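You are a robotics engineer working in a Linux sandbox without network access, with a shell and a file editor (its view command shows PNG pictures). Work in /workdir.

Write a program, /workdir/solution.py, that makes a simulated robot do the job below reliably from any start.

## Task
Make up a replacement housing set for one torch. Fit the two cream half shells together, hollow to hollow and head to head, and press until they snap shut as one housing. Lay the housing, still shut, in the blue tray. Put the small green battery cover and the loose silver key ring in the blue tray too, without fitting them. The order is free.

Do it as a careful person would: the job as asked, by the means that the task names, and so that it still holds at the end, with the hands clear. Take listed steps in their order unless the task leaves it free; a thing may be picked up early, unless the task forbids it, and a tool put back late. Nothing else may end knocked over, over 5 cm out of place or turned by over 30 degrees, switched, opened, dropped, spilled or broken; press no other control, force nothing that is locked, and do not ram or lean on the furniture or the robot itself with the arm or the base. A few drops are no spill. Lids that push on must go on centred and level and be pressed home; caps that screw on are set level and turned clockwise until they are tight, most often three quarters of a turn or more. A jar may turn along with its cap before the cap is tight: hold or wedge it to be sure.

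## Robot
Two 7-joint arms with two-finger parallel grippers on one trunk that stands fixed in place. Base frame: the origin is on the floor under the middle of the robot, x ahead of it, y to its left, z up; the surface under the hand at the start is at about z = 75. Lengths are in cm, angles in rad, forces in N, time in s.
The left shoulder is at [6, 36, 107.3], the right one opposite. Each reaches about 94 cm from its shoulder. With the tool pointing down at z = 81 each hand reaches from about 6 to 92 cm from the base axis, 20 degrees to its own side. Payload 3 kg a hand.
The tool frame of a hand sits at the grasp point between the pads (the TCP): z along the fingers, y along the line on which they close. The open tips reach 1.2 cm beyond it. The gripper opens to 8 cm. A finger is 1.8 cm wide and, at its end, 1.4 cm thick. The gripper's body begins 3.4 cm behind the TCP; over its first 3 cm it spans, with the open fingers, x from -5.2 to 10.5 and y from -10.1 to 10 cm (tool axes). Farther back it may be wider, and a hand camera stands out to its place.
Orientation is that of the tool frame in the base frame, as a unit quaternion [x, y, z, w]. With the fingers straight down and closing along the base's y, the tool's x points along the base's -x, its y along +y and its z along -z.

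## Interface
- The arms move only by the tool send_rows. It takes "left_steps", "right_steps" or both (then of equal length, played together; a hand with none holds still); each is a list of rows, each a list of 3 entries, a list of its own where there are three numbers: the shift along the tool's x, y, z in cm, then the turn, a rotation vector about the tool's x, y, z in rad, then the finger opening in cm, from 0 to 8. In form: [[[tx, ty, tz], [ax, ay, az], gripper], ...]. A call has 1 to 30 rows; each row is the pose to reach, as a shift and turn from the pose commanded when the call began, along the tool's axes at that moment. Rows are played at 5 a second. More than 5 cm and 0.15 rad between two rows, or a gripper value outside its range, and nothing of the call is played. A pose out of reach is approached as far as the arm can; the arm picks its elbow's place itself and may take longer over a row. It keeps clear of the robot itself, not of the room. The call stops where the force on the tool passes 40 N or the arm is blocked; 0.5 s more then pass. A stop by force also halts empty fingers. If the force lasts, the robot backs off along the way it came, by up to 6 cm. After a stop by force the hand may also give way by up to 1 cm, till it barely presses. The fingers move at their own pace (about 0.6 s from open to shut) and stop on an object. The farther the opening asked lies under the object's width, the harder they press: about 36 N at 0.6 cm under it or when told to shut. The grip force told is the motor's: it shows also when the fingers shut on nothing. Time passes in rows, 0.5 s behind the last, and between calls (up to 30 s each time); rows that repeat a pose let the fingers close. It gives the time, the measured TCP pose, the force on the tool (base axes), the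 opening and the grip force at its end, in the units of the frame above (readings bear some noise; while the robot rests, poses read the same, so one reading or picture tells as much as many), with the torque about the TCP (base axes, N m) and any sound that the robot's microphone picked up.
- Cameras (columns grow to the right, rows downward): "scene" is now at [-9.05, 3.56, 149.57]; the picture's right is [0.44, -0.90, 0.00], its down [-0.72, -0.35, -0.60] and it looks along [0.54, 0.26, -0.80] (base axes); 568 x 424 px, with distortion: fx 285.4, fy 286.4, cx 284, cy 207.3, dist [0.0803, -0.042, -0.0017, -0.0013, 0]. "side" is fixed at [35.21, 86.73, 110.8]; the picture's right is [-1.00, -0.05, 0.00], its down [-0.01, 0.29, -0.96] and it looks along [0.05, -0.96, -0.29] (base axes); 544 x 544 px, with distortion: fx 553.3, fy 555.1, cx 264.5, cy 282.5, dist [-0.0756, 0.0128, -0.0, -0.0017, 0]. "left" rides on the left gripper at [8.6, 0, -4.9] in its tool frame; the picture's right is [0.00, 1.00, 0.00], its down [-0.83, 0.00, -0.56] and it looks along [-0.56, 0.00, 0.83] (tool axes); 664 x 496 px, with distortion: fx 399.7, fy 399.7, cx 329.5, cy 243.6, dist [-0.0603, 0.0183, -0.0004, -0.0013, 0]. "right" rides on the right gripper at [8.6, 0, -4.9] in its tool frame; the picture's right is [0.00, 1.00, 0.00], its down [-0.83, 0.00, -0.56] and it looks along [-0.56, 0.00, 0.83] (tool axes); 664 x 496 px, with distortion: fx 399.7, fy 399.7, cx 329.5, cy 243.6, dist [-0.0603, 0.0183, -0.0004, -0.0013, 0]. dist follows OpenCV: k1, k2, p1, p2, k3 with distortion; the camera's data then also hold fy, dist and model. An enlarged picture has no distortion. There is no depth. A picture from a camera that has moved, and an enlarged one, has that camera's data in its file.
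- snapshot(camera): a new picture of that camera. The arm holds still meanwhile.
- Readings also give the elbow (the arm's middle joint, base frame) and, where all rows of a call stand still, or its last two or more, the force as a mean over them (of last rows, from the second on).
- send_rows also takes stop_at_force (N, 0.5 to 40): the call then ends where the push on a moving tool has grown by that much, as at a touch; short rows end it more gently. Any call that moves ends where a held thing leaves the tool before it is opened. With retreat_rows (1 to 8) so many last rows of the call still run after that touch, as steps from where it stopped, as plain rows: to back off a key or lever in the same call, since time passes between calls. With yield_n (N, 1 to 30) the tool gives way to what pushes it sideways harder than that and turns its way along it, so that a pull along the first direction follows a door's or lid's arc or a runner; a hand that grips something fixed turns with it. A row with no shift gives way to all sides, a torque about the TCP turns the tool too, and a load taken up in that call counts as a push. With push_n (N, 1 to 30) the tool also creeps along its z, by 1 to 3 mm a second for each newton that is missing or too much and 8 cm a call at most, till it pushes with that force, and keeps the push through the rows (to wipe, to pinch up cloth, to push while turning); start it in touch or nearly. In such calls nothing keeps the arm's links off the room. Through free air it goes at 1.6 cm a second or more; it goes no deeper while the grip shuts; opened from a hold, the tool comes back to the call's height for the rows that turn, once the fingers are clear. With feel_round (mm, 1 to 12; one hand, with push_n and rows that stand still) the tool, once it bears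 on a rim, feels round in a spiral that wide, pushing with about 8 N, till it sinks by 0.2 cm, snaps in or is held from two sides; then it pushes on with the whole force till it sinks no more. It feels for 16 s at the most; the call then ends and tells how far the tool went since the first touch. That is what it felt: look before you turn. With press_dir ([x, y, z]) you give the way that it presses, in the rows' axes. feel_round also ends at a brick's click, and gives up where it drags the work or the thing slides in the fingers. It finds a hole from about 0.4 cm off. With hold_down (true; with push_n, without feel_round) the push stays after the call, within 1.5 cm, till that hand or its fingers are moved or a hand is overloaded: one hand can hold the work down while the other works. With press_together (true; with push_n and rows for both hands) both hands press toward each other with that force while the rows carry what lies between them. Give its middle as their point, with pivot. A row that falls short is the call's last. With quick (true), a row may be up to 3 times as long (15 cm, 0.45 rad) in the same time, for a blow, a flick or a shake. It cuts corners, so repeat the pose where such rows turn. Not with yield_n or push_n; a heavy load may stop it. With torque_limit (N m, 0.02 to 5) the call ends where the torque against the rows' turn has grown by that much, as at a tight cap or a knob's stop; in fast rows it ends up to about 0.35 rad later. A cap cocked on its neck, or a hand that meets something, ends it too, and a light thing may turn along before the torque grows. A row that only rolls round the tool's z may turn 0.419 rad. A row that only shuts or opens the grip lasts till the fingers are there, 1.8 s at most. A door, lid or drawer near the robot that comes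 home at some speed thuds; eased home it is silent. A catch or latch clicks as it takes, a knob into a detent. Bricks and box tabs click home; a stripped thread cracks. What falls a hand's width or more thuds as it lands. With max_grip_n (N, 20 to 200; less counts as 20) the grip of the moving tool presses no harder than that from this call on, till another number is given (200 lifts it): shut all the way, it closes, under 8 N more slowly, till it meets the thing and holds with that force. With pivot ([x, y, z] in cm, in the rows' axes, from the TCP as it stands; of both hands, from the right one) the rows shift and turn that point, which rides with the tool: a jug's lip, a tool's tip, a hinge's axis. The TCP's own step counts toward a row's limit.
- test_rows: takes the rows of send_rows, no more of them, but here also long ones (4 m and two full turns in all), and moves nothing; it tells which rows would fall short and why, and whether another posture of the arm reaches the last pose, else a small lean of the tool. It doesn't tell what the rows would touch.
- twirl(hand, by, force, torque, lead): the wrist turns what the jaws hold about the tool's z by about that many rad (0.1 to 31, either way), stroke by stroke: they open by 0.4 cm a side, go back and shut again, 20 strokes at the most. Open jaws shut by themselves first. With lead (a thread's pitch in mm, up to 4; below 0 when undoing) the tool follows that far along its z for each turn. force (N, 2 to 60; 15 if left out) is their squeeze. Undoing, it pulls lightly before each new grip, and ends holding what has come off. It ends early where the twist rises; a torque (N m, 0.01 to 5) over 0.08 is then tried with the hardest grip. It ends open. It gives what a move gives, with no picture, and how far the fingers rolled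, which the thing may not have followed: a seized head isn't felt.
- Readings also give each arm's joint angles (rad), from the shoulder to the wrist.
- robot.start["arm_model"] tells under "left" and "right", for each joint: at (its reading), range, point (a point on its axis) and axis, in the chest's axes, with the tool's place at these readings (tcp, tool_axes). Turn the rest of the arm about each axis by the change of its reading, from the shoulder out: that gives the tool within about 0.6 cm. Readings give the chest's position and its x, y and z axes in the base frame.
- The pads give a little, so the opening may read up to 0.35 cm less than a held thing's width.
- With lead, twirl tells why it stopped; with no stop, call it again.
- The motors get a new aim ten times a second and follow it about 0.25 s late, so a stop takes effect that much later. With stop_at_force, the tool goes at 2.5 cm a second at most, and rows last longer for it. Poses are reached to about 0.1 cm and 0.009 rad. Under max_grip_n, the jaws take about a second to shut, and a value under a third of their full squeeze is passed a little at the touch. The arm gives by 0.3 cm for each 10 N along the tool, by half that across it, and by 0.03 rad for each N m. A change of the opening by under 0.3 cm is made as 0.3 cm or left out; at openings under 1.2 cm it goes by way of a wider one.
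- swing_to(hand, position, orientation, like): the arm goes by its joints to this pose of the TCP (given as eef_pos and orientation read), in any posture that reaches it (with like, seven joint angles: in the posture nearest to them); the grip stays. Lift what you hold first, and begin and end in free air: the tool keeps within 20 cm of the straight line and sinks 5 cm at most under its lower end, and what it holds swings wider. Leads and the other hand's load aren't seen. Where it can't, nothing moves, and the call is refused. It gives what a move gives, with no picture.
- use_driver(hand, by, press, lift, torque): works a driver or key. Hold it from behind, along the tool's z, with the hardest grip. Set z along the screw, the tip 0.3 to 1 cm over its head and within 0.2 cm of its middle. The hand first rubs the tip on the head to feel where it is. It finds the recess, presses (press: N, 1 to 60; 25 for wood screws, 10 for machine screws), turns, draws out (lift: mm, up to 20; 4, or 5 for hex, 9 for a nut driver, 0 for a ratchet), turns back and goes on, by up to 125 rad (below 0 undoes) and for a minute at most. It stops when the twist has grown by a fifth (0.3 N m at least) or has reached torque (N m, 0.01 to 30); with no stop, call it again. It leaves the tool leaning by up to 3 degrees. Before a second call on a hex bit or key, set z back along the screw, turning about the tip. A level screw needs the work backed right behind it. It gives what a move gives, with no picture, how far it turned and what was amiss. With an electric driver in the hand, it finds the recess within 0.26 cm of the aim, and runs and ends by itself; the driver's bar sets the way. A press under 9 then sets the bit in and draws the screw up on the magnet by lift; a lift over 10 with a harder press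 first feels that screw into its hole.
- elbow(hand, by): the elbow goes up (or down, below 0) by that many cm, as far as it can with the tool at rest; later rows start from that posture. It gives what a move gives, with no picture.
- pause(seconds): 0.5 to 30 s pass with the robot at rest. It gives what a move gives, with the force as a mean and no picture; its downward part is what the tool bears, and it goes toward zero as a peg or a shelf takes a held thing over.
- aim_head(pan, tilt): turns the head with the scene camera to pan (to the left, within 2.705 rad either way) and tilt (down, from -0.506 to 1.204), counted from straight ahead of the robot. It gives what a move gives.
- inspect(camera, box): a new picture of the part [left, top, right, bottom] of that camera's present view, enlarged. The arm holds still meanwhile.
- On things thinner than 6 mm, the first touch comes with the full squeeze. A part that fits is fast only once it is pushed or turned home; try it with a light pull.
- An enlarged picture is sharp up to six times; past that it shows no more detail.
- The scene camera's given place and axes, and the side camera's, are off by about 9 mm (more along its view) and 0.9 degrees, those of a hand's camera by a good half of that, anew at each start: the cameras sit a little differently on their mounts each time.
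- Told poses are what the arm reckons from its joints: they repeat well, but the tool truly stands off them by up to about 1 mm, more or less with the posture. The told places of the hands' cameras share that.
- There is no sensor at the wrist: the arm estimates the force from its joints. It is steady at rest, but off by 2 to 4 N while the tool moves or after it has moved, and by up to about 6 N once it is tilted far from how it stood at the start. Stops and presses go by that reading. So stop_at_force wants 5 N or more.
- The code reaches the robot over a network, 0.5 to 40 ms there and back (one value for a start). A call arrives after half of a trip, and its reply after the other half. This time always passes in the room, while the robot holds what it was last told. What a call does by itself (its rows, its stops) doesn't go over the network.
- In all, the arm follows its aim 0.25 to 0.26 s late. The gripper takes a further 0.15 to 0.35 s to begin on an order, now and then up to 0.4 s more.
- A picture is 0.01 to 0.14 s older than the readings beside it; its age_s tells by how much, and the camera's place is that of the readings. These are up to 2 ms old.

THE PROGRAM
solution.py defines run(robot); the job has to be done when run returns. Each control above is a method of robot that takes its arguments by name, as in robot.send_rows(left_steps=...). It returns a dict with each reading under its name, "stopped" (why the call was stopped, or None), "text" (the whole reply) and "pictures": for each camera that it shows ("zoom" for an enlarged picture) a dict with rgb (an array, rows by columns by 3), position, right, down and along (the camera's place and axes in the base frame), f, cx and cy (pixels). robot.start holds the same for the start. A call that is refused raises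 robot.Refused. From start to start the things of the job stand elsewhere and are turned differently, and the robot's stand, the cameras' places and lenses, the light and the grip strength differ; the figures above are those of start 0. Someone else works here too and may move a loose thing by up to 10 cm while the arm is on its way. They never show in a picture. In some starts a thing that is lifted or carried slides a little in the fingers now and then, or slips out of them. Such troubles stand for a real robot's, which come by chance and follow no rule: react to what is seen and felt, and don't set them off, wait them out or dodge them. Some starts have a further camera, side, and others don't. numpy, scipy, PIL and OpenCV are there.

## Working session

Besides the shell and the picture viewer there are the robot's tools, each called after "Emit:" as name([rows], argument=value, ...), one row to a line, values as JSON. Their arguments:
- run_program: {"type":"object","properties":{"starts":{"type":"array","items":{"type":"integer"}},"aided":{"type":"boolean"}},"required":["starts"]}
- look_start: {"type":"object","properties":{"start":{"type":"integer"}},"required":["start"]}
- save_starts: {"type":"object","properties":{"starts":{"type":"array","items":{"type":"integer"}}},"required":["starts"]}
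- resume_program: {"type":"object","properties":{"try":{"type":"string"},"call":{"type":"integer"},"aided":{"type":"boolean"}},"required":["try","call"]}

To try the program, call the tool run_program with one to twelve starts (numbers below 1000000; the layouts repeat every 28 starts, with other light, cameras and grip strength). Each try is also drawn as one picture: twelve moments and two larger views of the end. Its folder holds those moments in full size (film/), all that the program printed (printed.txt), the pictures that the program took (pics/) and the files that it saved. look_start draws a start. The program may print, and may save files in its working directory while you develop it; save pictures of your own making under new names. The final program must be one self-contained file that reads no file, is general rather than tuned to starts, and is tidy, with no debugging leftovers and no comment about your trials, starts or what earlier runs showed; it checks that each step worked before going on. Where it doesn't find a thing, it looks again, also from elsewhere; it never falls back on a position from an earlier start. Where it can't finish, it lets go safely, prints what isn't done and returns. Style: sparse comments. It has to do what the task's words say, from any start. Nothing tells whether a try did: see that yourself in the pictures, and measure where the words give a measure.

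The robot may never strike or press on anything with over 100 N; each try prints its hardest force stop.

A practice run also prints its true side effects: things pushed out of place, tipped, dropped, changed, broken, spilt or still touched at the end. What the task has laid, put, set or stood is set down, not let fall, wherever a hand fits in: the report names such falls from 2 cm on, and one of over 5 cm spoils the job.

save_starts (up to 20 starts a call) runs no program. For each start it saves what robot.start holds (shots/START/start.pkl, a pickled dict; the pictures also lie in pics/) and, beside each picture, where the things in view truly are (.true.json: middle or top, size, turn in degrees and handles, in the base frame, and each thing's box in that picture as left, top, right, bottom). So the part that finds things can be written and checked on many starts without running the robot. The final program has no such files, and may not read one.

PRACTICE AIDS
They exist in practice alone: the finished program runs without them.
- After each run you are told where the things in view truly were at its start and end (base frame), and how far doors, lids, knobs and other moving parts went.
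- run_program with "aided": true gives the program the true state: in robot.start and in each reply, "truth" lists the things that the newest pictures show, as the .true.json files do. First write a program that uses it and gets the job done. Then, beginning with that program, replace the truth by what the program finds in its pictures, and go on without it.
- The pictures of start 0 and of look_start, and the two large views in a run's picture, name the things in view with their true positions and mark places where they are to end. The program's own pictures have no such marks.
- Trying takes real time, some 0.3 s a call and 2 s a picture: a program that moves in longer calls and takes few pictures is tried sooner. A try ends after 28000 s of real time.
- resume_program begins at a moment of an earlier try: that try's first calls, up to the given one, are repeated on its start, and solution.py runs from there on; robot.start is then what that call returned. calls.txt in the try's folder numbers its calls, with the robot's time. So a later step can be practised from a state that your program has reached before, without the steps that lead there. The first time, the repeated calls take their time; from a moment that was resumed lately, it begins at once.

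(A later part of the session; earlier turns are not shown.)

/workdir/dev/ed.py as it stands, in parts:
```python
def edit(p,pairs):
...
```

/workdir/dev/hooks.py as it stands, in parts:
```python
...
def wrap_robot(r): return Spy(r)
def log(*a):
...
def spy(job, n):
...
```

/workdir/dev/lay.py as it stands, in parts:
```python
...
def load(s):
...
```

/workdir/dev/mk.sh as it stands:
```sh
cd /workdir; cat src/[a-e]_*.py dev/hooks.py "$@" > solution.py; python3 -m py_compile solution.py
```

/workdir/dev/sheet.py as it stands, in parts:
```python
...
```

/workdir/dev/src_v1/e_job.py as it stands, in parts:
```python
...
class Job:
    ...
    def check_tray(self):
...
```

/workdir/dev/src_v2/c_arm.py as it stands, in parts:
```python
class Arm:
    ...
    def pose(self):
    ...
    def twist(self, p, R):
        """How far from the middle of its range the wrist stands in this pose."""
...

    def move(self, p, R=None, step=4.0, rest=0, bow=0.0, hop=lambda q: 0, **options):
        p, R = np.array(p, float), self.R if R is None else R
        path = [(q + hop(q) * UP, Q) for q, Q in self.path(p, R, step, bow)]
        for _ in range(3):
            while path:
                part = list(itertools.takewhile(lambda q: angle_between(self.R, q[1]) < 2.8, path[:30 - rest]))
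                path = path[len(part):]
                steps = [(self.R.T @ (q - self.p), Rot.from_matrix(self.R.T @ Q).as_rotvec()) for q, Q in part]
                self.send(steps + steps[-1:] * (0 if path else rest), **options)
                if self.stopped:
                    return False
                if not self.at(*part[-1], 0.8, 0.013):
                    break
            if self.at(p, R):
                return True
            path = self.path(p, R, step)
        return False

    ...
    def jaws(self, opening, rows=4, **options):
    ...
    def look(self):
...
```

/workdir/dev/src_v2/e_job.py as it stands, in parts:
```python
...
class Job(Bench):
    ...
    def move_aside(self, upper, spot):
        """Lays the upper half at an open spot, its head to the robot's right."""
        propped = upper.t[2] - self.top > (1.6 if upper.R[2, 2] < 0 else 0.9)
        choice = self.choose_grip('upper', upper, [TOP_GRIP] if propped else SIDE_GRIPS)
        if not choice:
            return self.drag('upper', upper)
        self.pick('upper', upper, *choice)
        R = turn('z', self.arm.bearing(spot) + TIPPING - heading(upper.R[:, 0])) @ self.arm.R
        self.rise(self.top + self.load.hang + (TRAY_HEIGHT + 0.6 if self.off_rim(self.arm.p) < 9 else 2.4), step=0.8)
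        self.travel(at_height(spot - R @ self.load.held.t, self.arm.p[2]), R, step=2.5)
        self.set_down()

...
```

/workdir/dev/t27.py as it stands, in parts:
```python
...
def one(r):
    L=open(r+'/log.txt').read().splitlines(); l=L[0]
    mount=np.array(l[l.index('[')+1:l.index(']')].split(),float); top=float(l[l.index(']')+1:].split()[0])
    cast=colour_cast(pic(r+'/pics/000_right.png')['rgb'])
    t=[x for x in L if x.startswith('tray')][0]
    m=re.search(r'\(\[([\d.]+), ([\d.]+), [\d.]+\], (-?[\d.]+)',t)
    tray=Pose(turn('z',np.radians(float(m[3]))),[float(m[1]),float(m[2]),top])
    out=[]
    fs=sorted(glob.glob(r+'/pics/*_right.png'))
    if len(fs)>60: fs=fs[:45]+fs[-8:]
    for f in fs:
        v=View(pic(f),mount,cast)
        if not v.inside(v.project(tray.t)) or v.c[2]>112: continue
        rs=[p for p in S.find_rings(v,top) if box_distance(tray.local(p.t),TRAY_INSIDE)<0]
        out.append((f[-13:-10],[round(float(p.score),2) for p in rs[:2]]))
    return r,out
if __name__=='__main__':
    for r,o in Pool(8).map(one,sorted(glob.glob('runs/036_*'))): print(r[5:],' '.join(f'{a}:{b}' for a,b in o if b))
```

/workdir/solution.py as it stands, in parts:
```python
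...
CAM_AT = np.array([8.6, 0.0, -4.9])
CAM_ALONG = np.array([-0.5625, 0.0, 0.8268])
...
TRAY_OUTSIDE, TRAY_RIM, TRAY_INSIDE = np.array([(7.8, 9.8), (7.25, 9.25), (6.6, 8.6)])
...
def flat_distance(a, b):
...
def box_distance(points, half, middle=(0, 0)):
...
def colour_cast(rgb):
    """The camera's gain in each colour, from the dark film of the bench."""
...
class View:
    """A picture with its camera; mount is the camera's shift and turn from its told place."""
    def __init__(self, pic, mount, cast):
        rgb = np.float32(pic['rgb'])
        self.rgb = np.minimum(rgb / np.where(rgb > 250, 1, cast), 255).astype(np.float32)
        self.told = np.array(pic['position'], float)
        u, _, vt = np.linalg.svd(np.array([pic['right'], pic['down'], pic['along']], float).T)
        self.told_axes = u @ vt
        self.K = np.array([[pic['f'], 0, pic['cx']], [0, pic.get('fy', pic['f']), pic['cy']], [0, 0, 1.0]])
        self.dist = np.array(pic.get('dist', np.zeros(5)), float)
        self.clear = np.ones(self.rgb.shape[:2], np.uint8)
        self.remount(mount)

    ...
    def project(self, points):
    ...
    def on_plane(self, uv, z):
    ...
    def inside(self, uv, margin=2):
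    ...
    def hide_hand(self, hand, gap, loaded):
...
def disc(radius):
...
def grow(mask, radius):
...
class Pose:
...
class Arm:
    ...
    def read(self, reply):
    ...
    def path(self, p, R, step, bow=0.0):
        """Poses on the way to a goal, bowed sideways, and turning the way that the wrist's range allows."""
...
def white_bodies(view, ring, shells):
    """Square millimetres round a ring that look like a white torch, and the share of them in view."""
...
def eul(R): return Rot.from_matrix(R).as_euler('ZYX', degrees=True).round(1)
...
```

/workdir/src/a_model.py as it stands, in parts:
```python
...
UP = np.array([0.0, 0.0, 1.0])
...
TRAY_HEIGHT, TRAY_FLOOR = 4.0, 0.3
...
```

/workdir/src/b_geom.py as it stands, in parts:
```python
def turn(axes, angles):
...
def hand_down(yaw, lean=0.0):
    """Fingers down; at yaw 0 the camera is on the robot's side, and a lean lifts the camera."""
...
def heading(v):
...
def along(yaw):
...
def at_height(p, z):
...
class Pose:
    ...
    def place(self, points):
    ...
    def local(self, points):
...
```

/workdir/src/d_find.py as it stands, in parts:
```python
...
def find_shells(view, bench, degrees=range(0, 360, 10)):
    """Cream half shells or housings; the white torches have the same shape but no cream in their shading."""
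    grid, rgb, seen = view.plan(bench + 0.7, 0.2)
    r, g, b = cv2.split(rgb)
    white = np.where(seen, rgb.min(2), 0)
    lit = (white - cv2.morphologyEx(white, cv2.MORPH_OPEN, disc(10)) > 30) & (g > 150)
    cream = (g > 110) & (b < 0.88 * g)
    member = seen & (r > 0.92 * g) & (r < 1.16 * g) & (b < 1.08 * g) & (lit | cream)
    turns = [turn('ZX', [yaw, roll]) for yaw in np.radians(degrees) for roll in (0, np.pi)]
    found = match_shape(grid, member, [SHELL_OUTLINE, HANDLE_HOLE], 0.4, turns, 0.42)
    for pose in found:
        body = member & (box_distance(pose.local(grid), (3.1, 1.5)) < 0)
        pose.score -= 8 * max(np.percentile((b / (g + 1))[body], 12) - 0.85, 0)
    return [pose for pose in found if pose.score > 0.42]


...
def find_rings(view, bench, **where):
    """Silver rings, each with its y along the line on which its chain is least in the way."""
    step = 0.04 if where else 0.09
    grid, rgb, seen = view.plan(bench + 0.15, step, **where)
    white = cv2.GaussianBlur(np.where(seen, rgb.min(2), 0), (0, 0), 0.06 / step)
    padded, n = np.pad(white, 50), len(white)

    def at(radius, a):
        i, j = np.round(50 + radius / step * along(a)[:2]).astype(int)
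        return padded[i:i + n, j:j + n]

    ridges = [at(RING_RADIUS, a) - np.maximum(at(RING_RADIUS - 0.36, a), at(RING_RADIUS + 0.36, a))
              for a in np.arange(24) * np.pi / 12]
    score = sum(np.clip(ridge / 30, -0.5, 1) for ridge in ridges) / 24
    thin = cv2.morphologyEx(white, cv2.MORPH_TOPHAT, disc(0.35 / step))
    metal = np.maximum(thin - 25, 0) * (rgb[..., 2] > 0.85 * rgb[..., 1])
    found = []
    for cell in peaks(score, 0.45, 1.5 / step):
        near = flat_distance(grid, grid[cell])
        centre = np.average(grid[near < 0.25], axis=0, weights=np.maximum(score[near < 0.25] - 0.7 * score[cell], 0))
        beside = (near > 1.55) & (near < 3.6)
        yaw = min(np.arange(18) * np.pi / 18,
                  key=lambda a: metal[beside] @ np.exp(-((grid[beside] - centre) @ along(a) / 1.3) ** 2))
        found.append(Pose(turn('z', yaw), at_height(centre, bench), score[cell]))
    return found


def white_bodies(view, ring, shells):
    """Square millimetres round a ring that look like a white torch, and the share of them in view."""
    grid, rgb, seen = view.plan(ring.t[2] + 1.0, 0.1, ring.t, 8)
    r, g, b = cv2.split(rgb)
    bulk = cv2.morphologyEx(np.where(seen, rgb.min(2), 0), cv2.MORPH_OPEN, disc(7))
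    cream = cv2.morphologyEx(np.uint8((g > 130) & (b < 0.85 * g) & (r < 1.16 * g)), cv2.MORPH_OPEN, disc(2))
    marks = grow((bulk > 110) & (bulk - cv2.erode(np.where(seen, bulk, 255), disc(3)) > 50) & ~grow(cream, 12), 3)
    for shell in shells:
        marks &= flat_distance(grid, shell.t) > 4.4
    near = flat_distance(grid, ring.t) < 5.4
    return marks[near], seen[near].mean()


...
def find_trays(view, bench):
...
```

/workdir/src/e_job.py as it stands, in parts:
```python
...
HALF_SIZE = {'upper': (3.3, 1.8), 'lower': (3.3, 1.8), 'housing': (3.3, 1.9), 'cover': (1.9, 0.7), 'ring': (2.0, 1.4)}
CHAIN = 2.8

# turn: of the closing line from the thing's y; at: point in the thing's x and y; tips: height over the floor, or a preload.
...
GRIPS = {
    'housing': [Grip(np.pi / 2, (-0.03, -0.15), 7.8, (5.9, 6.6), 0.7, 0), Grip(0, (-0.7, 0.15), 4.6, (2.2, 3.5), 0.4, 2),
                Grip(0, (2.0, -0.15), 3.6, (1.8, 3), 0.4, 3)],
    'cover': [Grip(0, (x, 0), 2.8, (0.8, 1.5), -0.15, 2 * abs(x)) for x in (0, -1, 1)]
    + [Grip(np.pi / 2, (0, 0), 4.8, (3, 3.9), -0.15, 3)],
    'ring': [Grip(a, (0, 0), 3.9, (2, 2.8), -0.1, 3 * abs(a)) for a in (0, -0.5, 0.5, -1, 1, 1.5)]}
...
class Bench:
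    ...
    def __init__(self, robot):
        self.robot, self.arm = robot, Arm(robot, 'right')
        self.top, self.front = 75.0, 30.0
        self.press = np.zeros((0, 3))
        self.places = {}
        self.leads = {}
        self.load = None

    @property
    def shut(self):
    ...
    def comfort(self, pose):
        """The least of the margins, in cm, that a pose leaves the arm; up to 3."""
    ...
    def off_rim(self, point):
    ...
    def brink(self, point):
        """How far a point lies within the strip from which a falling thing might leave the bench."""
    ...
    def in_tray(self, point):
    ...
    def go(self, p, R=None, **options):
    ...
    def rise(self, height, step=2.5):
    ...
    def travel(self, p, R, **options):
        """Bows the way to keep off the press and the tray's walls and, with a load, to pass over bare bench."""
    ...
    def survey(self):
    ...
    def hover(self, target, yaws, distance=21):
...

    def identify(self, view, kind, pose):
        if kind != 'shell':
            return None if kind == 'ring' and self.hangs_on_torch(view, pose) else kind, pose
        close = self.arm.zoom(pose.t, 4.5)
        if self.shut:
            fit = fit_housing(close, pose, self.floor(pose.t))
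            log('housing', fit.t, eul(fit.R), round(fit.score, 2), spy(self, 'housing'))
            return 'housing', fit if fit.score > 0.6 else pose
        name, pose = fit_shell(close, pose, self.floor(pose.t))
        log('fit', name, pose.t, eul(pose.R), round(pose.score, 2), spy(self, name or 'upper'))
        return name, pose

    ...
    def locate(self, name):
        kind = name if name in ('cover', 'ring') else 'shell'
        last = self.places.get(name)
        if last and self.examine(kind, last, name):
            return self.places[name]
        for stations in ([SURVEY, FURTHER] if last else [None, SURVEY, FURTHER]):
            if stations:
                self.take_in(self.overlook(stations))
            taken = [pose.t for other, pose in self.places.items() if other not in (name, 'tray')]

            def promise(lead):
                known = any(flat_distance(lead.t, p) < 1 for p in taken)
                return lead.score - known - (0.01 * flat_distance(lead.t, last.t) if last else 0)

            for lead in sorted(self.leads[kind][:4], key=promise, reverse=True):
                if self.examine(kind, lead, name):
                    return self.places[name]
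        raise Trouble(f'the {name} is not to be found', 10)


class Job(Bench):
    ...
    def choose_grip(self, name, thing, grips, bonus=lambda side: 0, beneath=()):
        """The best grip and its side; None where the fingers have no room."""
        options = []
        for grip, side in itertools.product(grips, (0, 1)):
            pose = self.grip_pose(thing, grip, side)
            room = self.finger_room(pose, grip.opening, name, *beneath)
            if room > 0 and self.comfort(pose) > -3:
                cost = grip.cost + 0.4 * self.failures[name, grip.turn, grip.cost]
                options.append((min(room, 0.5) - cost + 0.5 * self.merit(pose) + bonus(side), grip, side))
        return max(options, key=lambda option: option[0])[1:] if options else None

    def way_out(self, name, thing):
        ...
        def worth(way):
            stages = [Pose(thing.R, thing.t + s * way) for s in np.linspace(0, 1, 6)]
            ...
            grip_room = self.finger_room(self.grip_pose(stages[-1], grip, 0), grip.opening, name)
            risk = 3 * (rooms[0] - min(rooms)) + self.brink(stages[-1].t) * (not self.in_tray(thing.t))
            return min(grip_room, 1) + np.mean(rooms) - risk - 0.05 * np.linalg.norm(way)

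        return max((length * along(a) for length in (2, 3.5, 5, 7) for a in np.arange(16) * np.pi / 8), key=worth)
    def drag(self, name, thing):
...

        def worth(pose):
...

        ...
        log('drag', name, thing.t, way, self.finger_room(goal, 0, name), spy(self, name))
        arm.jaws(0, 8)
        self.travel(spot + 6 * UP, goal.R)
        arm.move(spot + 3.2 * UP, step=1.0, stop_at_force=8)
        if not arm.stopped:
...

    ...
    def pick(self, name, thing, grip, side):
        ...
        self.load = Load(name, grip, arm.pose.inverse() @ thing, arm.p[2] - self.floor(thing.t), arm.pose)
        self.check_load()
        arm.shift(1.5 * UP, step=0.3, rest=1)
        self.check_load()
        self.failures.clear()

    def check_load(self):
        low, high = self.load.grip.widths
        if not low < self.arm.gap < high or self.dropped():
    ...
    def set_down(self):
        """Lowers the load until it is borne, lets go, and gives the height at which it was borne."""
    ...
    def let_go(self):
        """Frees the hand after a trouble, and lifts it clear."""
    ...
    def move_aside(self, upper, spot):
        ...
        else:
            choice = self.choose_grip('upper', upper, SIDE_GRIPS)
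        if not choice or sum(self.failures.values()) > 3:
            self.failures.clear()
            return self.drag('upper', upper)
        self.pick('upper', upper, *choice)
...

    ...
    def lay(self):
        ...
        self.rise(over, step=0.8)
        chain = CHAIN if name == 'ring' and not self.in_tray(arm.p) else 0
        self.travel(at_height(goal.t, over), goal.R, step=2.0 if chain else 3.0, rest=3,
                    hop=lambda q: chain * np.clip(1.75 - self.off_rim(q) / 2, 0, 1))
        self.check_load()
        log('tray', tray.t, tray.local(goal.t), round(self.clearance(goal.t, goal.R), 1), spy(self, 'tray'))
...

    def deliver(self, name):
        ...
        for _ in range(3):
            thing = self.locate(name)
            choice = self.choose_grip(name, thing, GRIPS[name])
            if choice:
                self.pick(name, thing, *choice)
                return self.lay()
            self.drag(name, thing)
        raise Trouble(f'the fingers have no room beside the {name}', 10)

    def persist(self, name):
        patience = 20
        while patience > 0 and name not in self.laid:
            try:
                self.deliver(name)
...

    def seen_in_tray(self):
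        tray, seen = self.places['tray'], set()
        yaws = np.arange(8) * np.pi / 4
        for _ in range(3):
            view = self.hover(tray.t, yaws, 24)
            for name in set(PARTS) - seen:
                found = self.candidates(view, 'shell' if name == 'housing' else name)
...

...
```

```bash
cd /workdir; cat > dev/s8.py <<'E'

def run(robot):
    job = Job(wrap_robot(robot)); job.survey(); arm = job.arm; t = job.places['tray']
    rng = np.random.default_rng(int(t.t[0] * 100))
    for k in range(12):
        try:
            if not job.load:
                thing = job.locate('ring'); job.pick('ring', thing, *job.choose_grip('ring', thing, GRIPS['ring']))
            low = job.top + job.load.hang
            over = low + TRAY_HEIGHT + 0.7
            a = -1.4 + rng.uniform(-0.7, 0.7)
            inner = t.place([*rng.uniform(-2.5, 2.5, 2), 0])
            R = hand_down(heading(t.R[:, 0]) + np.pi / 2 * rng.integers(4))
            if abs(arm.twist(inner, R)) > 2: R = turn('z', np.pi) @ R
            start = at_height(inner + 17 * along(a), over)
            job.rise(over + 3.2, step=0.8)
            job.go(start + 3.2 * UP, R, step=2.0)
            job.go(start, R, step=1.0, rest=2)
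            job.robot.snapshot(camera='scene'); before = spy(job, 'tray'); g = arm.gap
            step = (2.0, 0.8)[k % 2]
            job.go(at_height(inner, over), R, step=step, rest=3)
            arm.look()
            log('RES', step, round(a, 2), g, arm.gap, before, spy(job, 'tray'), spy(job, 'ring'), arm.p)
        except Trouble as e:
            log('RES TROUBLE', str(e)[:70], job.robot.n, t.local(arm.p)); job.let_go(); job.check_tray() if hasattr(job, 'check_tray') else 0
    if job.load: job.set_down()
E
sh dev/mk.sh dev/s8.py
```

```text
(no output)
```

Emit:
run_program(starts=[5,7,13], aided=true)

```text
start 5: the program ran to its end; ended at 183 s after 104 calls; force stops 0; side effects: none; picture: runs/038_start5/film.png
truly, at the start (base frame, cm): lower shell middle [42.5, -36.4, 75.7], turned 54.0 degrees; blue parts tray top [49.9, 16.7, 75.3], turned 41.0 degrees; battery cover middle [60.9, -8.8, 75.2], turned 75.0 degrees; blue parts tray middle [49.9, 16.7, 77.0], turned 41.0 degrees; key ring middle [64.2, -20.2, 75.1], turned -120.0 degrees; press lever middle [68.9, 26.2, 100.2], turned to -0.0 degrees (shut 0.0, open 100.0); press ram middle [74.0, 22.0, 91.0], slid to -0.0 (shut 0.0, open 5.2); screw jar middle [61.0, 41.0, 78.0], turned 90.0 degrees; torch button middle [68.0, 36.3, 76.4], slid to -0.0 (shut 0.0, open 0.1); torch middle [69.0, 37.0, 76.2], turned 159.0 degrees; mating upper half middle [52.8, -3.0, 75.7], turned 90.0 degrees; light module middle [73.1, -26.9, 75.5], turned -96.0 degrees; steel parts dish middle [45.0, 47.0, 76.7], turned 90.0 degrees; torch middle [72.8, -45.2, 76.2], turned 64.0 degrees; light module middle [73.4, -21.1, 75.7], turned -131.0 degrees; light module middle [77.0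, -30.9, 75.5], turned -80.0 degrees
truly, at the end (base frame, cm): lower shell middle [42.5, -36.4, 75.7], turned 54.0 degrees; blue parts tray top [49.8, 17.5, 75.3], turned 41.0 degrees; battery cover middle [60.9, -8.8, 75.2], turned 75.0 degrees; blue parts tray middle [49.8, 17.5, 77.0], turned 41.0 degrees; key ring middle [49.2, 17.5, 75.5], turned -8.0 degrees; mating upper half middle [52.8, -3.0, 75.7], turned 90.0 degrees; screw jar middle [61.0, 41.0, 78.0], turned 90.0 degrees; press ram middle [74.0, 22.0, 91.0], slid to -0.0 (shut 0.0, open 5.2); torch button middle [68.0, 36.3, 76.4], slid to -0.0 (shut 0.0, open 0.1); torch middle [69.0, 37.0, 76.2], turned 159.0 degrees; press lever middle [68.9, 26.2, 100.2], turned to -0.0 degrees (shut 0.0, open 100.0); steel parts dish middle [45.0, 47.0, 76.7], turned 90.0 degrees; pliers middle [44.9, 58.8, 75.8], turned -180.0 degrees; light tester middle [91.0, 37.0, 78.1], turned 90.0 degrees; kitchen scale middle [71.0, 54.0, 75.9], turned 90.0 degrees
truly, parts that move: press lever turns from 0 (shut) to 100 (open) degrees: -0 at the start, -0 to -0 on the way, -0 at the end; press ram slides from 0 (shut) to 52 (open) mm: -0 at the start, -0 to -0 on the way, -0 at the end; torch button slides from 0 (shut) to 1 (open) mm: -0 at the start, -0 to -0 on the way, -0 at the end

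start 7: the program crashed; ended at 74 s after 39 calls; force stops 0; side effects: key ring was let fall 3 cm into its place; picture: runs/038_start7/film.png
truly, at the start (base frame, cm): lower shell middle [47.9, -11.0, 75.7], turned 13.0 degrees; blue parts tray top [47.0, 16.1, 75.3], turned 135.0 degrees; battery cover middle [69.2, -9.3, 75.2], turned -138.0 degrees; blue parts tray middle [47.0, 16.1, 77.0], turned 135.0 degrees; key ring middle [68.1, -22.5, 75.1], turned -165.0 degrees; press lever middle [73.9, 21.2, 100.2], turned to -0.0 degrees (shut 0.0, open 100.0); press ram middle [79.0, 17.0, 91.0], slid to -0.0 (shut 0.0, open 5.2); screw jar middle [66.0, 36.0, 78.0], turned 90.0 degrees; mating upper half middle [57.8, -8.0, 75.7], turned 90.0 degrees; torch button middle [73.0, 31.2, 76.4], slid to -0.0 (shut 0.0, open 0.1); steel parts dish middle [50.0, 42.0, 76.7], turned 90.0 degrees; torch middle [74.0, 32.0, 76.2], turned 159.0 degrees; light module middle [78.4, -26.1, 75.7], turned -131.0 degrees; light module middle [78.1, -32.0, 75.5], turned -96.0 degrees; light module middle [81.6, -27.7, 75.7], turned -106.0 degrees; light module middle [82.3, -30.5, 75.7], turned 59.0 degrees
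truly, at the end (base frame, cm): lower shell middle [47.9, -11.0, 75.7], turned 13.0 degrees; blue parts tray top [47.1, 16.3, 75.3], turned 135.0 degrees; battery cover middle [69.2, -9.3, 75.2], turned -138.0 degrees; blue parts tray middle [47.1, 16.3, 77.0], turned 135.0 degrees; key ring middle [45.4, 8.2, 75.5], turned 80.0 degrees; mating upper half middle [57.8, -8.0, 75.7], turned 90.0 degrees; press lever middle [73.9, 21.2, 100.2], turned to -0.0 degrees (shut 0.0, open 100.0); press ram middle [79.0, 17.0, 91.0], slid to -0.0 (shut 0.0, open 5.2); screw jar middle [66.0, 36.0, 78.0], turned 90.0 degrees; steel parts dish middle [50.0, 42.0, 76.7], turned 90.0 degrees; torch button middle [73.0, 31.2, 76.4], slid to -0.0 (shut 0.0, open 0.1); torch middle [74.0, 32.0, 76.2], turned 159.0 degrees; pliers middle [49.9, 53.8, 75.8], turned 180.0 degrees
truly, parts that move: press lever turns from 0 (shut) to 100 (open) degrees: -0 at the start, -0 to -0 on the way, -0 at the end; press ram slides from 0 (shut) to 52 (open) mm: -0 at the start, -0 to -0 on the way, -0 at the end; torch button slides from 0 (shut) to 1 (open) mm: -0 at the start, -0 to -0 on the way, -0 at the end
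Traceback (most recent call last):
  File "solution.py", line 1471, in run
    thing = job.locate('ring'); job.pick('ring', thing, *job.choose_grip('ring', thing, GRIPS['ring']))
                                ~~~~~~~~^^^^^^^^^^^^^^^^^^^^^^^^^^^^^^^^^^^^^^^^^^^^^^^^^^^^^^^^^^^^^^^
TypeError: Value after * must be an iterable, not NoneType

start 13: the program ran to its end; ended at 192 s after 108 calls; force stops 0; side effects: none; picture: runs/038_start13/film.png
truly, at the start (base frame, cm): lower shell middle [51.2, -18.5, 75.7], turned 134.0 degrees; blue parts tray top [42.7, 24.8, 75.3], turned 88.0 degrees; battery cover middle [68.2, -6.5, 75.2], turned 136.0 degrees; blue parts tray middle [42.7, 24.8, 77.0], turned 88.0 degrees; key ring middle [63.6, -4.5, 75.1], turned -99.0 degrees; press lever middle [68.9, 26.2, 100.2], turned to -0.0 degrees (shut 0.0, open 100.0); press ram middle [74.0, 22.0, 91.0], slid to -0.0 (shut 0.0, open 5.2); light module middle [73.4, -21.1, 75.7], turned -131.0 degrees; light module middle [73.1, -26.9, 75.5], turned -96.0 degrees; light module middle [76.6, -22.7, 75.7], turned -106.0 degrees; screw jar middle [61.0, 41.0, 78.0], turned 90.0 degrees; light module middle [77.3, -25.5, 75.7], turned 59.0 degrees; mating upper half middle [52.8, -3.0, 75.7], turned 90.0 degrees; light module middle [77.0, -30.9, 75.5], turned -80.0 degrees; light module middle [81.3, -23.7, 75.7], turned -144.0 degrees; torch button middle [68.0, 36.3, 76.4], slid to -0.0 (shut 0.0, open 0.1)
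truly, at the end (base frame, cm): lower shell middle [51.2, -18.5, 75.7], turned 134.0 degrees; blue parts tray top [42.7, 25.2, 75.3], turned 90.0 degrees; battery cover middle [68.2, -6.5, 75.2], turned 136.0 degrees; blue parts tray middle [42.7, 25.2, 77.0], turned 90.0 degrees; key ring middle [45.3, 22.2, 75.5], turned 40.0 degrees; screw jar middle [61.0, 41.0, 78.0], turned 90.0 degrees; steel parts dish middle [45.0, 47.0, 76.7], turned 90.0 degrees; mating upper half middle [52.8, -3.0, 75.7], turned 90.0 degrees; torch button middle [68.0, 36.3, 76.4], slid to -0.0 (shut 0.0, open 0.1); torch middle [69.0, 37.0, 76.2], turned 159.0 degrees; press ram middle [74.0, 22.0, 91.0], slid to -0.0 (shut 0.0, open 5.2); press lever middle [68.9, 26.2, 100.2], turned to -0.0 degrees (shut 0.0, open 100.0); pliers middle [44.9, 58.8, 75.8], turned -180.0 degrees; kitchen scale middle [71.0, 54.0, 75.9], turned 90.0 degrees; tester power slider middle [85.3, 39.9, 81.7], slid to 0.0 (shut 0.0, open 1.0); light tester middle [91.0, 37.0, 78.1], turned 90.0 degrees
truly, parts that move: press lever turns from 0 (shut) to 100 (open) degrees: -0 at the start, -0 to -0 on the way, -0 at the end; press ram slides from 0 (shut) to 52 (open) mm: -0 at the start, -0 to -0 on the way, -0 at the end; torch button slides from 0 (shut) to 1 (open) mm: -0 at the start, -0 to -0 on the way, -0 at the end; tester power slider slides from 0 (shut) to 10 (open) mm: 0 at the start, 0 to 0 on the way, 0 at the end
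```

```bash
cd /workdir; grep -h RES runs/038_*/log.txt | cut -c1-190
```

```text
RES 2.0 -1.21 2.46 2.46 ([42.7, 24.8, 77.0], 88.0, 0) ([42.7, 25.0, 77.0], 89.0, 0) ([44.6, 27.0, 79.7], -52.0, 0) [44.63 27.23 80.87]
RES 0.8 -1.08 2.46 2.46 ([42.7, 25.0, 77.0], 89.0, 0) ([42.7, 25.1, 77.0], 89.0, 0) ([43.2, 23.1, 79.7], -52.0, 0) [43.19 23.31 80.86]
RES 2.0 -1.26 2.46 2.46 ([42.7, 25.1, 77.0], 89.0, 0) ([42.7, 25.1, 77.0], 89.0, 0) ([41.1, 27.1, 79.8], 39.0, 0) [40.97 27.06 80.9 ]
RES 0.8 -2.0 2.46 2.46 ([42.7, 25.1, 77.0], 89.0, 0) ([42.7, 25.1, 77.0], 89.0, 0) ([44.2, 26.3, 79.8], -142.0, 0) [44.42 26.21 80.93]
RES 2.0 -0.83 2.46 2.46 ([42.7, 25.1, 77.0], 89.0, 0) ([42.7, 25.2, 77.0], 89.0, 0) ([43.0, 23.1, 79.8], -51.0, 0) [42.95 23.27 80.87]
RES 0.8 -1.59 2.46 2.46 ([42.7, 25.2, 77.0], 89.0, 0) ([42.7, 25.3, 77.0], 90.0, 0) ([44.2, 25.3, 79.8], -51.0, 1) [44.26 25.49 80.86]
RES 2.0 -0.83 2.46 2.46 ([42.7, 25.3, 77.0], 90.0, 0) ([42.7, 25.3, 77.0], 90.0, 0) ([43.2, 24.0, 79.9], 38.0, 1) [43.   23.98 80.97]
RES 0.8 -1.21 2.46 2.46 ([42.7, 25.3, 77.0], 90.0, 0) ([42.7, 25.3, 77.0], 90.0, 0) ([42.0, 22.5, 79.9], 39.0, 1) [41.83 22.46 80.96]
RES 2.0 -1.36 2.46 2.46 ([42.7, 25.3, 77.0], 90.0, 0) ([42.7, 25.4, 77.0], 90.0, 0) ([41.6, 23.0, 79.8], 39.0, 2) [41.44 23.01 80.97]
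RES 0.8 -1.51 2.46 2.46 ([42.7, 25.4, 77.0], 90.0, 0) ([42.7, 25.4, 77.0], 90.0, 0) ([41.9, 27.3, 79.8], 39.0, 1) [41.75 27.29 80.98]
RES 2.0 -0.92 2.46 2.46 ([42.7, 25.4, 77.0], 90.0, 0) ([42.7, 25.4, 77.0], 90.0, 0) ([45.1, 22.6, 79.7], -51.0, 2) [45.15 22.77 80.82]
RES 0.8 -1.82 2.46 2.46 ([42.7, 25.4, 77.0], 90.0, 0) ([42.7, 25.4, 77.0], 90.0, 0) ([45.2, 22.3, 79.7], 39.0, 2) [45.   22.27 80.83]
RES 2.0 -1.24 2.45 2.45 ([49.9, 16.7, 77.0], 41.0, 0) ([49.8, 16.9, 77.0], 41.0, 0) ([48.9, 15.2, 79.8], -9.0, 0) [48.84 15.29 80.89]
RES 0.8 -1.78 2.45 2.45 ([49.8, 16.9, 77.0], 41.0, 0) ([49.8, 16.9, 77.0], 41.0, 0) ([47.5, 16.0, 79.9], -9.0, 0) [47.38 16.09 80.97]
RES 2.0 -1.69 2.45 2.45 ([49.8, 16.9, 77.0], 41.0, 0) ([49.9, 17.0, 77.0], 41.0, 0) ([48.4, 15.2, 79.8], -99.0, 0) [48.53 15.31 80.9 ]
RES 0.8 -1.77 2.45 2.45 ([49.9, 17.0, 77.0], 41.0, 0) ([49.9, 17.0, 77.0], 41.0, 0) ([51.9, 16.4, 79.8], -98.0, 0) [51.95 16.48 80.91]
RES 2.0 -2.07 2.45 2.45 ([49.9, 17.0, 77.0], 41.0, 0) ([49.9, 17.0, 77.0], 41.0, 0) ([52.2, 17.3, 79.8], -99.0, 0) [52.25 17.32 80.89]
RES 0.8 -0.81 2.45 2.45 ([49.9, 17.0, 77.0], 41.0, 0) ([49.9, 17.0, 77.0], 41.0, 0) ([49.6, 17.9, 79.8], -99.0, 0) [49.67 17.96 80.93]
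RES 2.0 -1.18 2.45 2.45 ([49.9, 17.0, 77.0], 41.0, 0) ([49.9, 17.1, 77.0], 41.0, 0) ([50.4, 17.0, 79.8], -99.0, 0) [50.51 17.01 80.9 ]
RES 0.8 -2.05 2.45 2.45 ([49.9, 17.1, 77.0], 41.0, 0) ([49.9, 17.1, 77.0], 41.0, 0) ([48.9, 15.8, 79.7], -98.0, 0) [49.01 15.89 80.85]
RES 2.0 -1.35 2.45 2.45 ([49.9, 17.1, 77.0], 41.0, 0) ([49.7, 17.4, 77.0], 41.0, 0) ([52.5, 16.5, 79.7], -8.0, 1) [52.44 16.54 80.83]
RES 0.8 -0.72 2.45 2.45 ([49.7, 17.4, 77.0], 41.0, 0) ([49.7, 17.4, 77.0], 41.0, 0) ([49.1, 17.8, 79.8], -8.0, 1) [49.   17.93 80.92]
RES 2.0 -0.76 2.45 2.45 ([49.7, 17.4, 77.0], 41.0, 0) ([49.7, 17.4, 77.0], 41.0, 0) ([47.7, 16.1, 79.8], -8.0, 1) [47.59 16.13 80.91]
RES 0.8 -0.74 2.45 2.45 ([49.7, 17.4, 77.0], 41.0, 0) ([49.7, 17.4, 77.0], 41.0, 0) ([49.2, 17.4, 79.8], -8.0, 2) [49.12 17.46 80.93]
RES TROUBLE stopped in row 6 (right hand): the held thing left the tool; the comma 34 [-5.01   4.7    5.832]
```

```bash
cd /workdir; cat > dev/t28.py <<'E'
import sys,glob,json,re,numpy as np,cv2
sys.path.insert(0,'.')
import solution as S
from solution import *
from dev.t24 import pic
from multiprocessing import Pool
S.log=lambda *a: None
r='runs/037_start5'
l=open(r+'/log.txt').readline()
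mount=np.array(l[l.index('[')+1:l.index(']')].split(),float); top=float(l[l.index(']')+1:].split()[0])
cast=colour_cast(pic(r+'/pics/000_right.png')['rgb'])
P=np.array([71.23,-56.56,top])
def one(f):
    p=pic(f); v=View(p,mount,cast)
    if np.linalg.norm(v.c-P)>24 or not v.inside(v.project(P)): return
    R=v.told_axes@np.array([[0,1,0],np.cross(CAM_ALONG,[0,1,0]),CAM_ALONG]); v.hide_hand(Pose(R,v.told-R@CAM_AT),8,False)
    m,s=white_bodies(v,Pose(np.eye(3),P),[])
    return f[-13:],int(m.sum()),round(float(s),2)
if __name__=='__main__': print([x for x in Pool(8).map(one,sorted(glob.glob(r+'/pics/*_right.png'))) if x])
E
python3 dev/t28.py
```

```text
[('508_right.png', 357, 1.0), ('537_right.png', 246, 0.46), ('539_right.png', 384, 0.98), ('545_right.png', 308, 0.46), ('547_right.png', 338, 0.97), ('550_right.png', 304, 0.46), ('556_right.png', 424, 1.0), ('558_right.png', 246, 0.47), ('564_right.png', 66, 1.0), ('573_right.png', 610, 1.0), ('576_right.png', 497, 1.0), ('578_right.png', 274, 1.0), ('582_right.png', 492, 1.0), ('584_right.png', 448, 1.0), ('586_right.png', 346, 1.0), ('611_right.png', 325, 1.0), ('636_right.png', 333, 1.0), ('640_right.png', 610, 1.0), ('644_right.png', 376, 1.0), ('648_right.png', 687, 1.0), ('658_right.png', 368, 0.47), ('660_right.png', 465, 0.98), ('666_right.png', 383, 0.47), ('668_right.png', 437, 0.97), ('670_right.png', 349, 0.47), ('676_right.png', 2, 1.0), ('678_right.png', 368, 1.0), ('680_right.png', 373, 1.0), ('682_right.png', 475, 0.95), ('688_right.png', 571, 1.0), ('690_right.png', 419, 1.0), ('692_right.png', 344, 1.0), ('696_right.png', 539, 1.0), ('698_right.png', 448, 1.0), ('700_right.png', 342, 1.0), ('728_right.png', 345, 1.0), ('753_right.png', 345, 1.0), ('757_right.png', 609, 1.0), ('761_right.png', 332, 1.0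), ('765_right.png', 633, 1.0), ('774_right.png', 245, 0.47), ('776_right.png', 396, 0.98), ('782_right.png', 312, 0.46), ('785_right.png', 404, 0.97), ('787_right.png', 329, 0.47), ('793_right.png', 2, 1.0), ('795_right.png', 243, 0.47), ('801_right.png', 2, 1.0), ('805_right.png', 2, 1.0), ('952_right.png', 614, 1.0), ('954_right.png', 434, 1.0), ('956_right.png', 348, 1.0), ('960_right.png', 540, 1.0), ('962_right.png', 428, 1.0), ('964_right.png', 338, 1.0), ('989_right.png', 331, 1.0)]
```

```bash
cd /workdir; d=runs/037_start5/pics; python3 dev/sheet.py dev/m.png 3 600 $d/564_right.png $d/676_right.png $d/678_right.png
```

```text
(no output)
```

View /workdir/dev/m.png

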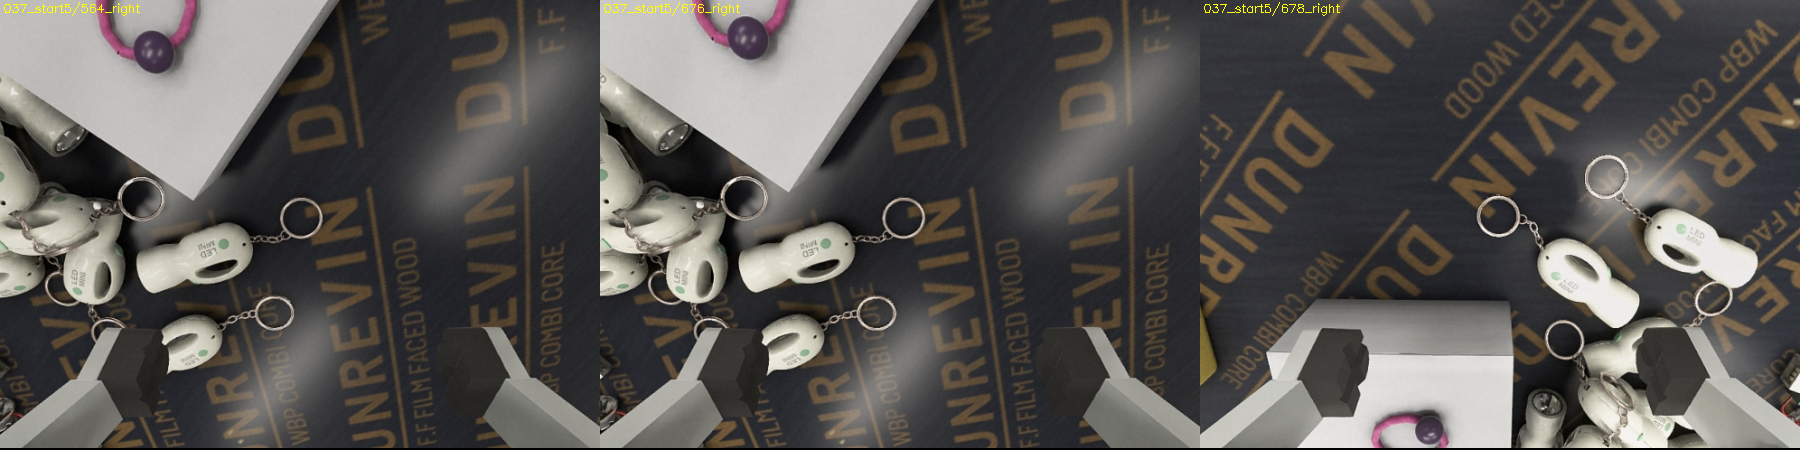

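```bash
cd /workdir; python3 - <<'E'
from dev.ed import edit
edit('src/d_find.py',[("""    cream = cv2.morphologyEx(np.uint8((g > 130) & (b < 0.85 * g) & (r < 1.16 * g)), cv2.MORPH_OPEN, disc(2))
    marks = grow((bulk > 110) & (bulk - cv2.erode(np.where(seen, bulk, 255), disc(3)) > 50) & ~grow(cream, 12), 3)
    for shell in shells:
        marks &= flat_distance(grid, shell.t) > 4.4
""","""    marks = (bulk > 110) & (bulk - cv2.erode(np.where(seen, bulk, 255), disc(3)) > 50)
    if not shells:
        cream = np.uint8((g > 130) & (b < 0.85 * g) & (r < 1.16 * g))
        marks &= ~grow(cv2.morphologyEx(cream, cv2.MORPH_OPEN, disc(2)), 12)
    marks = grow(marks, 3)
    for shell in shells:
        marks &= flat_distance(grid, shell.t) > 4.4
""")])
E
sh dev/mk.sh
cat > dev/t29.py <<'E'
import sys,glob,json,re,numpy as np,cv2
sys.path.insert(0,'.')
import solution as S
from solution import *
from dev.t24 import pic
from multiprocessing import Pool
S.log=lambda *a: None
def one(r):
    L=open(r+'/log.txt').read().splitlines(); l=L[0]
    mount=np.array(l[l.index('[')+1:l.index(']')].split(),float); top=float(l[l.index(']')+1:].split()[0])
    cast=colour_cast(pic(r+'/pics/000_right.png')['rgb'])
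    loose=[np.array(x[x.index('[')+1:x.index(']')].split(),float) for x in L if x.startswith('pick ring')]
    out=[]
    for f in sorted(glob.glob(r+'/pics/*_right.png'))[9:70]:
        d=json.load(open(f[:-4]+'.json'))
        if d['position'][2]>97.5 or d['position'][2]<91: continue
        v=View(pic(f),mount,cast)
        R=v.told_axes@np.array([[0,1,0],np.cross(CAM_ALONG,[0,1,0]),CAM_ALONG]); v.hide_hand(Pose(R,v.told-R@CAM_AT),8,False)
        c=v.on_plane(v.K[:2,2],top)[0]
        for g in find_rings(v,top):
            if g.score<0.6 or flat_distance(g.t,c)>10: continue
            a,s=white_bodies(v,g,[]); b,s=white_bodies(v,g,[Pose(np.eye(3),[0,0,0])])
            out.append((any(flat_distance(g.t,p)<0.6 for p in loose),int(a.sum()),int(b.sum()),round(float(s),2),g.t[:2].round(1).tolist(),f[5:]))
    return out
if __name__=='__main__':
    res=sum(Pool(8).map(one,sorted(glob.glob('runs/03[0156]_*')+glob.glob('runs/02[4-7]_*'))),[])
    lo=[x for x in res if x[0]]; to=[x for x in res if not x[0] and x[4][1]<-33 and x[4][0]>66]
    print(len(lo),len(to))
    for x in lo:
        if x[2]>60: print(x)
    for x in to:
        if x[1]<130: print(x)
E
time python3 dev/t29.py
```

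```text
multiprocessing.pool.RemoteTraceback: 
"""
Traceback (most recent call last):
  File "/workdir/dev/t29.py", line 10, in one
    mount=np.array(l[l.index('[')+1:l.index(']')].split(),float); top=float(l[l.index(']')+1:].split()[0])
                     ~~~~~~~^^^^^
ValueError: substring not found
"""

The above exception was the direct cause of the following exception:

Traceback (most recent call last):
  File "/workdir/dev/t29.py", line 26, in <module>
    res=sum(Pool(8).map(one,sorted(glob.glob('runs/03[0156]_*')+glob.glob('runs/02[4-7]_*'))),[])
            ~~~~~~~~~~~^^^^^^^^^^^^^^^^^^^^^^^^^^^^^^^^^^^^^^^^^^^^^^^^^^^^^^^^^^^^^^^^^^^^^^
ValueError: substring not found

real	0m15.479s
user	0m26.514s
sys	0m1.744s
```

```bash
cd /workdir; sed -i "s/.splitlines(); l=L\[0\]/.splitlines(); l=L[0]\n    if not l.startswith('cal'): return []/" dev/t29.py; time python3 dev/t29.py 2>&1 | tail -40
```

```text
45 84
(True, 819, 819, 1.0, [62.9, 2.4], '030_start1/pics/028_right.png')
(True, 94, 94, 1.0, [58.9, -31.8], '030_start12/pics/145_right.png')
(True, 72, 72, 1.0, [63.7, -4.5], '030_start13/pics/072_right.png')
(True, 68, 68, 0.77, [73.2, -15.7], '036_start103/pics/079_right.png')
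(True, 128, 128, 1.0, [73.2, -15.6], '036_start103/pics/105_right.png')
(True, 471, 720, 1.0, [62.4, -0.4], '036_start104/pics/029_right.png')
(True, 68, 68, 1.0, [45.8, 6.2], '036_start108/pics/179_right.png')
(True, 112, 112, 1.0, [58.8, -21.5], '036_start110/pics/100_right.png')
(True, 61, 61, 1.0, [55.2, -6.8], '036_start112/pics/101_right.png')
(True, 254, 254, 1.0, [50.0, -3.9], '036_start118/pics/198_right.png')
real	0m15.260s
user	0m26.628s
sys	0m1.512s
```

```bash
cd /workdir; python3 - <<'E'
from dev.ed import edit
edit('src/d_find.py',[("""    metal = np.maximum(thin - 25, 0) * (rgb[..., 2] > 0.85 * rgb[..., 1])
""","""    r, g, b = cv2.split(rgb)
    metal = np.maximum(thin - 25, 0) * ((b > 0.85 * g) & (r > 0.62 * b))
""")])
edit('src/c_arm.py',[
("rest=0, bow=0.0, hop=lambda q: 0, **options):","rest=0, bow=0.0, **options):"),
("path = [(q + hop(q) * UP, Q) for q, Q in self.path(p, R, step, bow)]","path = self.path(p, R, step, bow)")])
edit('src/e_job.py',[
("CHAIN = 2.8\n","AROUND = np.arange(8) * np.pi / 4\n"),
("        self.leads = {}\n        self.load = None\n","        self.leads = {}\n        self.handled = set()\n        self.load = None\n"),
("""    def identify(self, view, kind, pose):""","""    def look_into_tray(self, yaws=AROUND):
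        view = self.hover(self.places['tray'].t, yaws, 24)
        self.places['tray'] = next(iter(find_trays(view, self.top)), self.places['tray'])
        log('tray seen', self.places['tray'].t, eul(self.places['tray'].R), spy(self, 'tray'))
        return view

    def identify(self, view, kind, pose):"""),
("""            for lead in sorted(self.leads[kind][:4], key=promise, reverse=True):
""","""            leads = [lead for lead in self.leads[kind] if name not in self.handled or flat_distance(lead.t, last.t) < 25]
            for lead in sorted(leads[:4], key=promise, reverse=True):
"""),
('''        """The best grip and its side; None where the fingers have no room."""
        options = []
''','''        """The best grip and its side; None where the fingers have no room, or have missed too often."""
        least_room, tries = (0.25, 2) if self.in_tray(thing.t) else (0, 4)
        if sum(self.failures.values()) >= tries:
            return None
        options = []
'''),
("            if room > 0 and self.comfort(pose) > -3:","            if room > least_room and self.comfort(pose) > -3:"),
("""            risk = 3 * (rooms[0] - min(rooms)) + self.brink(stages[-1].t) * (not self.in_tray(thing.t))
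""","""            risk = 3 * (rooms[0] - min(rooms)) + self.brink(stages[-1].t) * (not self.in_tray(thing.t))
            risk += 20 * any(self.in_tray(pose.t) != self.in_tray(thing.t) for pose in stages)
"""),
("""        arm.jaws(0, 8)
        self.travel(spot + 6 * UP, goal.R)
""","""        self.failures.clear()
        arm.jaws(0, 8)
        self.travel(spot + 6 * UP, goal.R)
"""),
("""        self.check_load()
        self.failures.clear()
""","""        self.check_load()
        self.failures.clear()
        self.handled.add(name)
"""),
("""        if not choice or sum(self.failures.values()) > 3:
            self.failures.clear()
            return""","""        if not choice:
            return"""),
("""        chain = CHAIN if name == 'ring' and not self.in_tray(arm.p) else 0
        self.travel(at_height(goal.t, over), goal.R, step=2.0 if chain else 3.0, rest=3,
                    hop=lambda q: chain * np.clip(1.75 - self.off_rim(q) / 2, 0, 1))
""","""        if name == 'ring':  # its chain trails over the rim, and would catch there at speed
            line = np.linspace(at_height(goal.t, over), arm.p, 100)
            for outside in line[box_distance(tray.local(line), TRAY_OUTSIDE) > 2][:1]:
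                self.travel(outside, goal.R, step=3.0)
        self.travel(at_height(goal.t, over), goal.R, step=0.5 if name == 'ring' else 3.0, rest=3)
"""),
("""            thing = self.locate(name)
            choice = self.choose_grip(name, thing, GRIPS[name])
            if choice:
                self.pick(name, thing, *choice)
                return self.lay()
""","""            thing = self.locate(name)
            if self.off_rim(thing.t) < 7.5:
                self.look_into_tray()
            choice = self.choose_grip(name, thing, GRIPS[name])
            if choice:
                self.pick(name, thing, *choice)
                return self.lay()
            if self.in_tray(thing.t):  # fallen in where no hand fits; dragging it would move the tray
                return self.laid.add(name)
"""),
("""        patience = 20
""","""        patience = 20
        self.failures.clear()
"""),
("""        tray, seen = self.places['tray'], set()
        yaws = np.arange(8) * np.pi / 4
        for _ in range(3):
            view = self.hover(tray.t, yaws, 24)
""","""        seen, yaws = set(), AROUND
        for _ in range(3):
            view = self.look_into_tray(yaws)
"""),
])
E
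sh dev/mk.sh
cat > dev/t30.py <<'E'
import sys,glob,json,re,numpy as np,cv2
sys.path.insert(0,'.')
import solution as S
from solution import *
from dev.t24 import pic
S.log=lambda *a: None
def views(r,ks):
    l=open(r+'/log.txt').readline()
    mount=np.array(l[l.index('[')+1:l.index(']')].split(),float); top=float(l[l.index(']')+1:].split()[0])
    cast=colour_cast(pic(r+'/pics/000_right.png')['rgb'])
    for k in ks:
        v=View(pic(k if isinstance(k,str) else f'{r}/pics/{k:03d}_right.png'),mount,cast)
        R=v.told_axes@np.array([[0,1,0],np.cross(CAM_ALONG,[0,1,0]),CAM_ALONG]); v.hide_hand(Pose(R,v.told-R@CAM_AT),8,False)
        yield v,top
if __name__=='__main__':
    for v,top in views('runs/037_start7',(130,142,156,166,176,199)): print([(round(np.degrees(heading(p.R[:,0]))),round(float(p.score),2)) for p in find_rings(v,top)],end=' ')
    print()
    for r in sorted(glob.glob('runs/036_*')):
        L=open(r+'/log.txt').read().splitlines(); t=[x for x in L if x.startswith('tray')][-1]
        for v,top in views(r,sorted(glob.glob(r+'/pics/*_right.png'))[-1:]): print(r[5:],[(p.t[:2].round(1).tolist(),round(np.degrees(heading(p.R[:,0]))),round(float(p.score),2)) for p in find_trays(v,top)],t[t.index('(['):])
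E
python3 dev/t30.py; sed -i 's/Pose(np.eye(3),P),\[\])/Pose(np.eye(3),P),[Pose(np.eye(3),[0,0,0])])/; s/print(\[x for x in Pool(8).map(one,sorted(glob.glob(r+.\/pics\/\*_right.png.))) if x\])/print(sorted(x[1] for x in Pool(8).map(one,sorted(glob.glob(r+"\/pics\/*_right.png"))) if x)[:8])/' dev/t28.py; python3 dev/t28.py
```

```text
[(10, 1.0)] [(160, 1.0)] [(160, 1.0)] [(150, 1.0)] [(150, 1.0)] [(150, 1.0)] 
036_start103 [([45.4, 25.0], 23, 0.79)] ([45.3, 25.1, 77.0], 23.0, 0)
036_start104 [([43.7, 25.1], 44, 0.76)] ([46.6, 22.0, 77.0], -131.0, 0)
036_start105 [([52.5, 8.9], 94, 0.74)] ([52.6, 8.9, 77.0], 94.0, 0)
036_start106 [([49.0, 28.5], 51, 0.76)] ([48.9, 28.1, 77.0], -129.0, 0)
036_start107 [([39.9, 19.7], 163, 0.79)] ([40.0, 19.5, 77.0], -17.0, 0)
036_start108 [([40.4, 28.2], 67, 0.79)] ([40.3, 28.2, 77.0], 67.0, 0)
036_start109 [([49.7, 20.1], 43, 0.81)] ([49.6, 20.0, 77.0], 43.0, 0)
036_start110 [([40.8, 24.0], 115, 0.76)] ([40.6, 23.9, 77.0], -65.0, 0)
036_start112 [([37.8, 18.2], 46, 0.77)] ([37.8, 18.3, 77.0], -134.0, 0)
036_start114 [([35.9, 27.0], 40, 0.76)] ([36.0, 26.7, 77.0], 40.0, 0)
036_start118 [([42.3, 28.5], 98, 0.8)] ([42.4, 28.4, 77.0], 98.0, 0)
036_start126 [([37.0, 16.3], -3, 0.73)] ([36.9, 16.0, 77.0], -3.0, 0)
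[243, 245, 246, 246, 274, 304, 308, 312]
```

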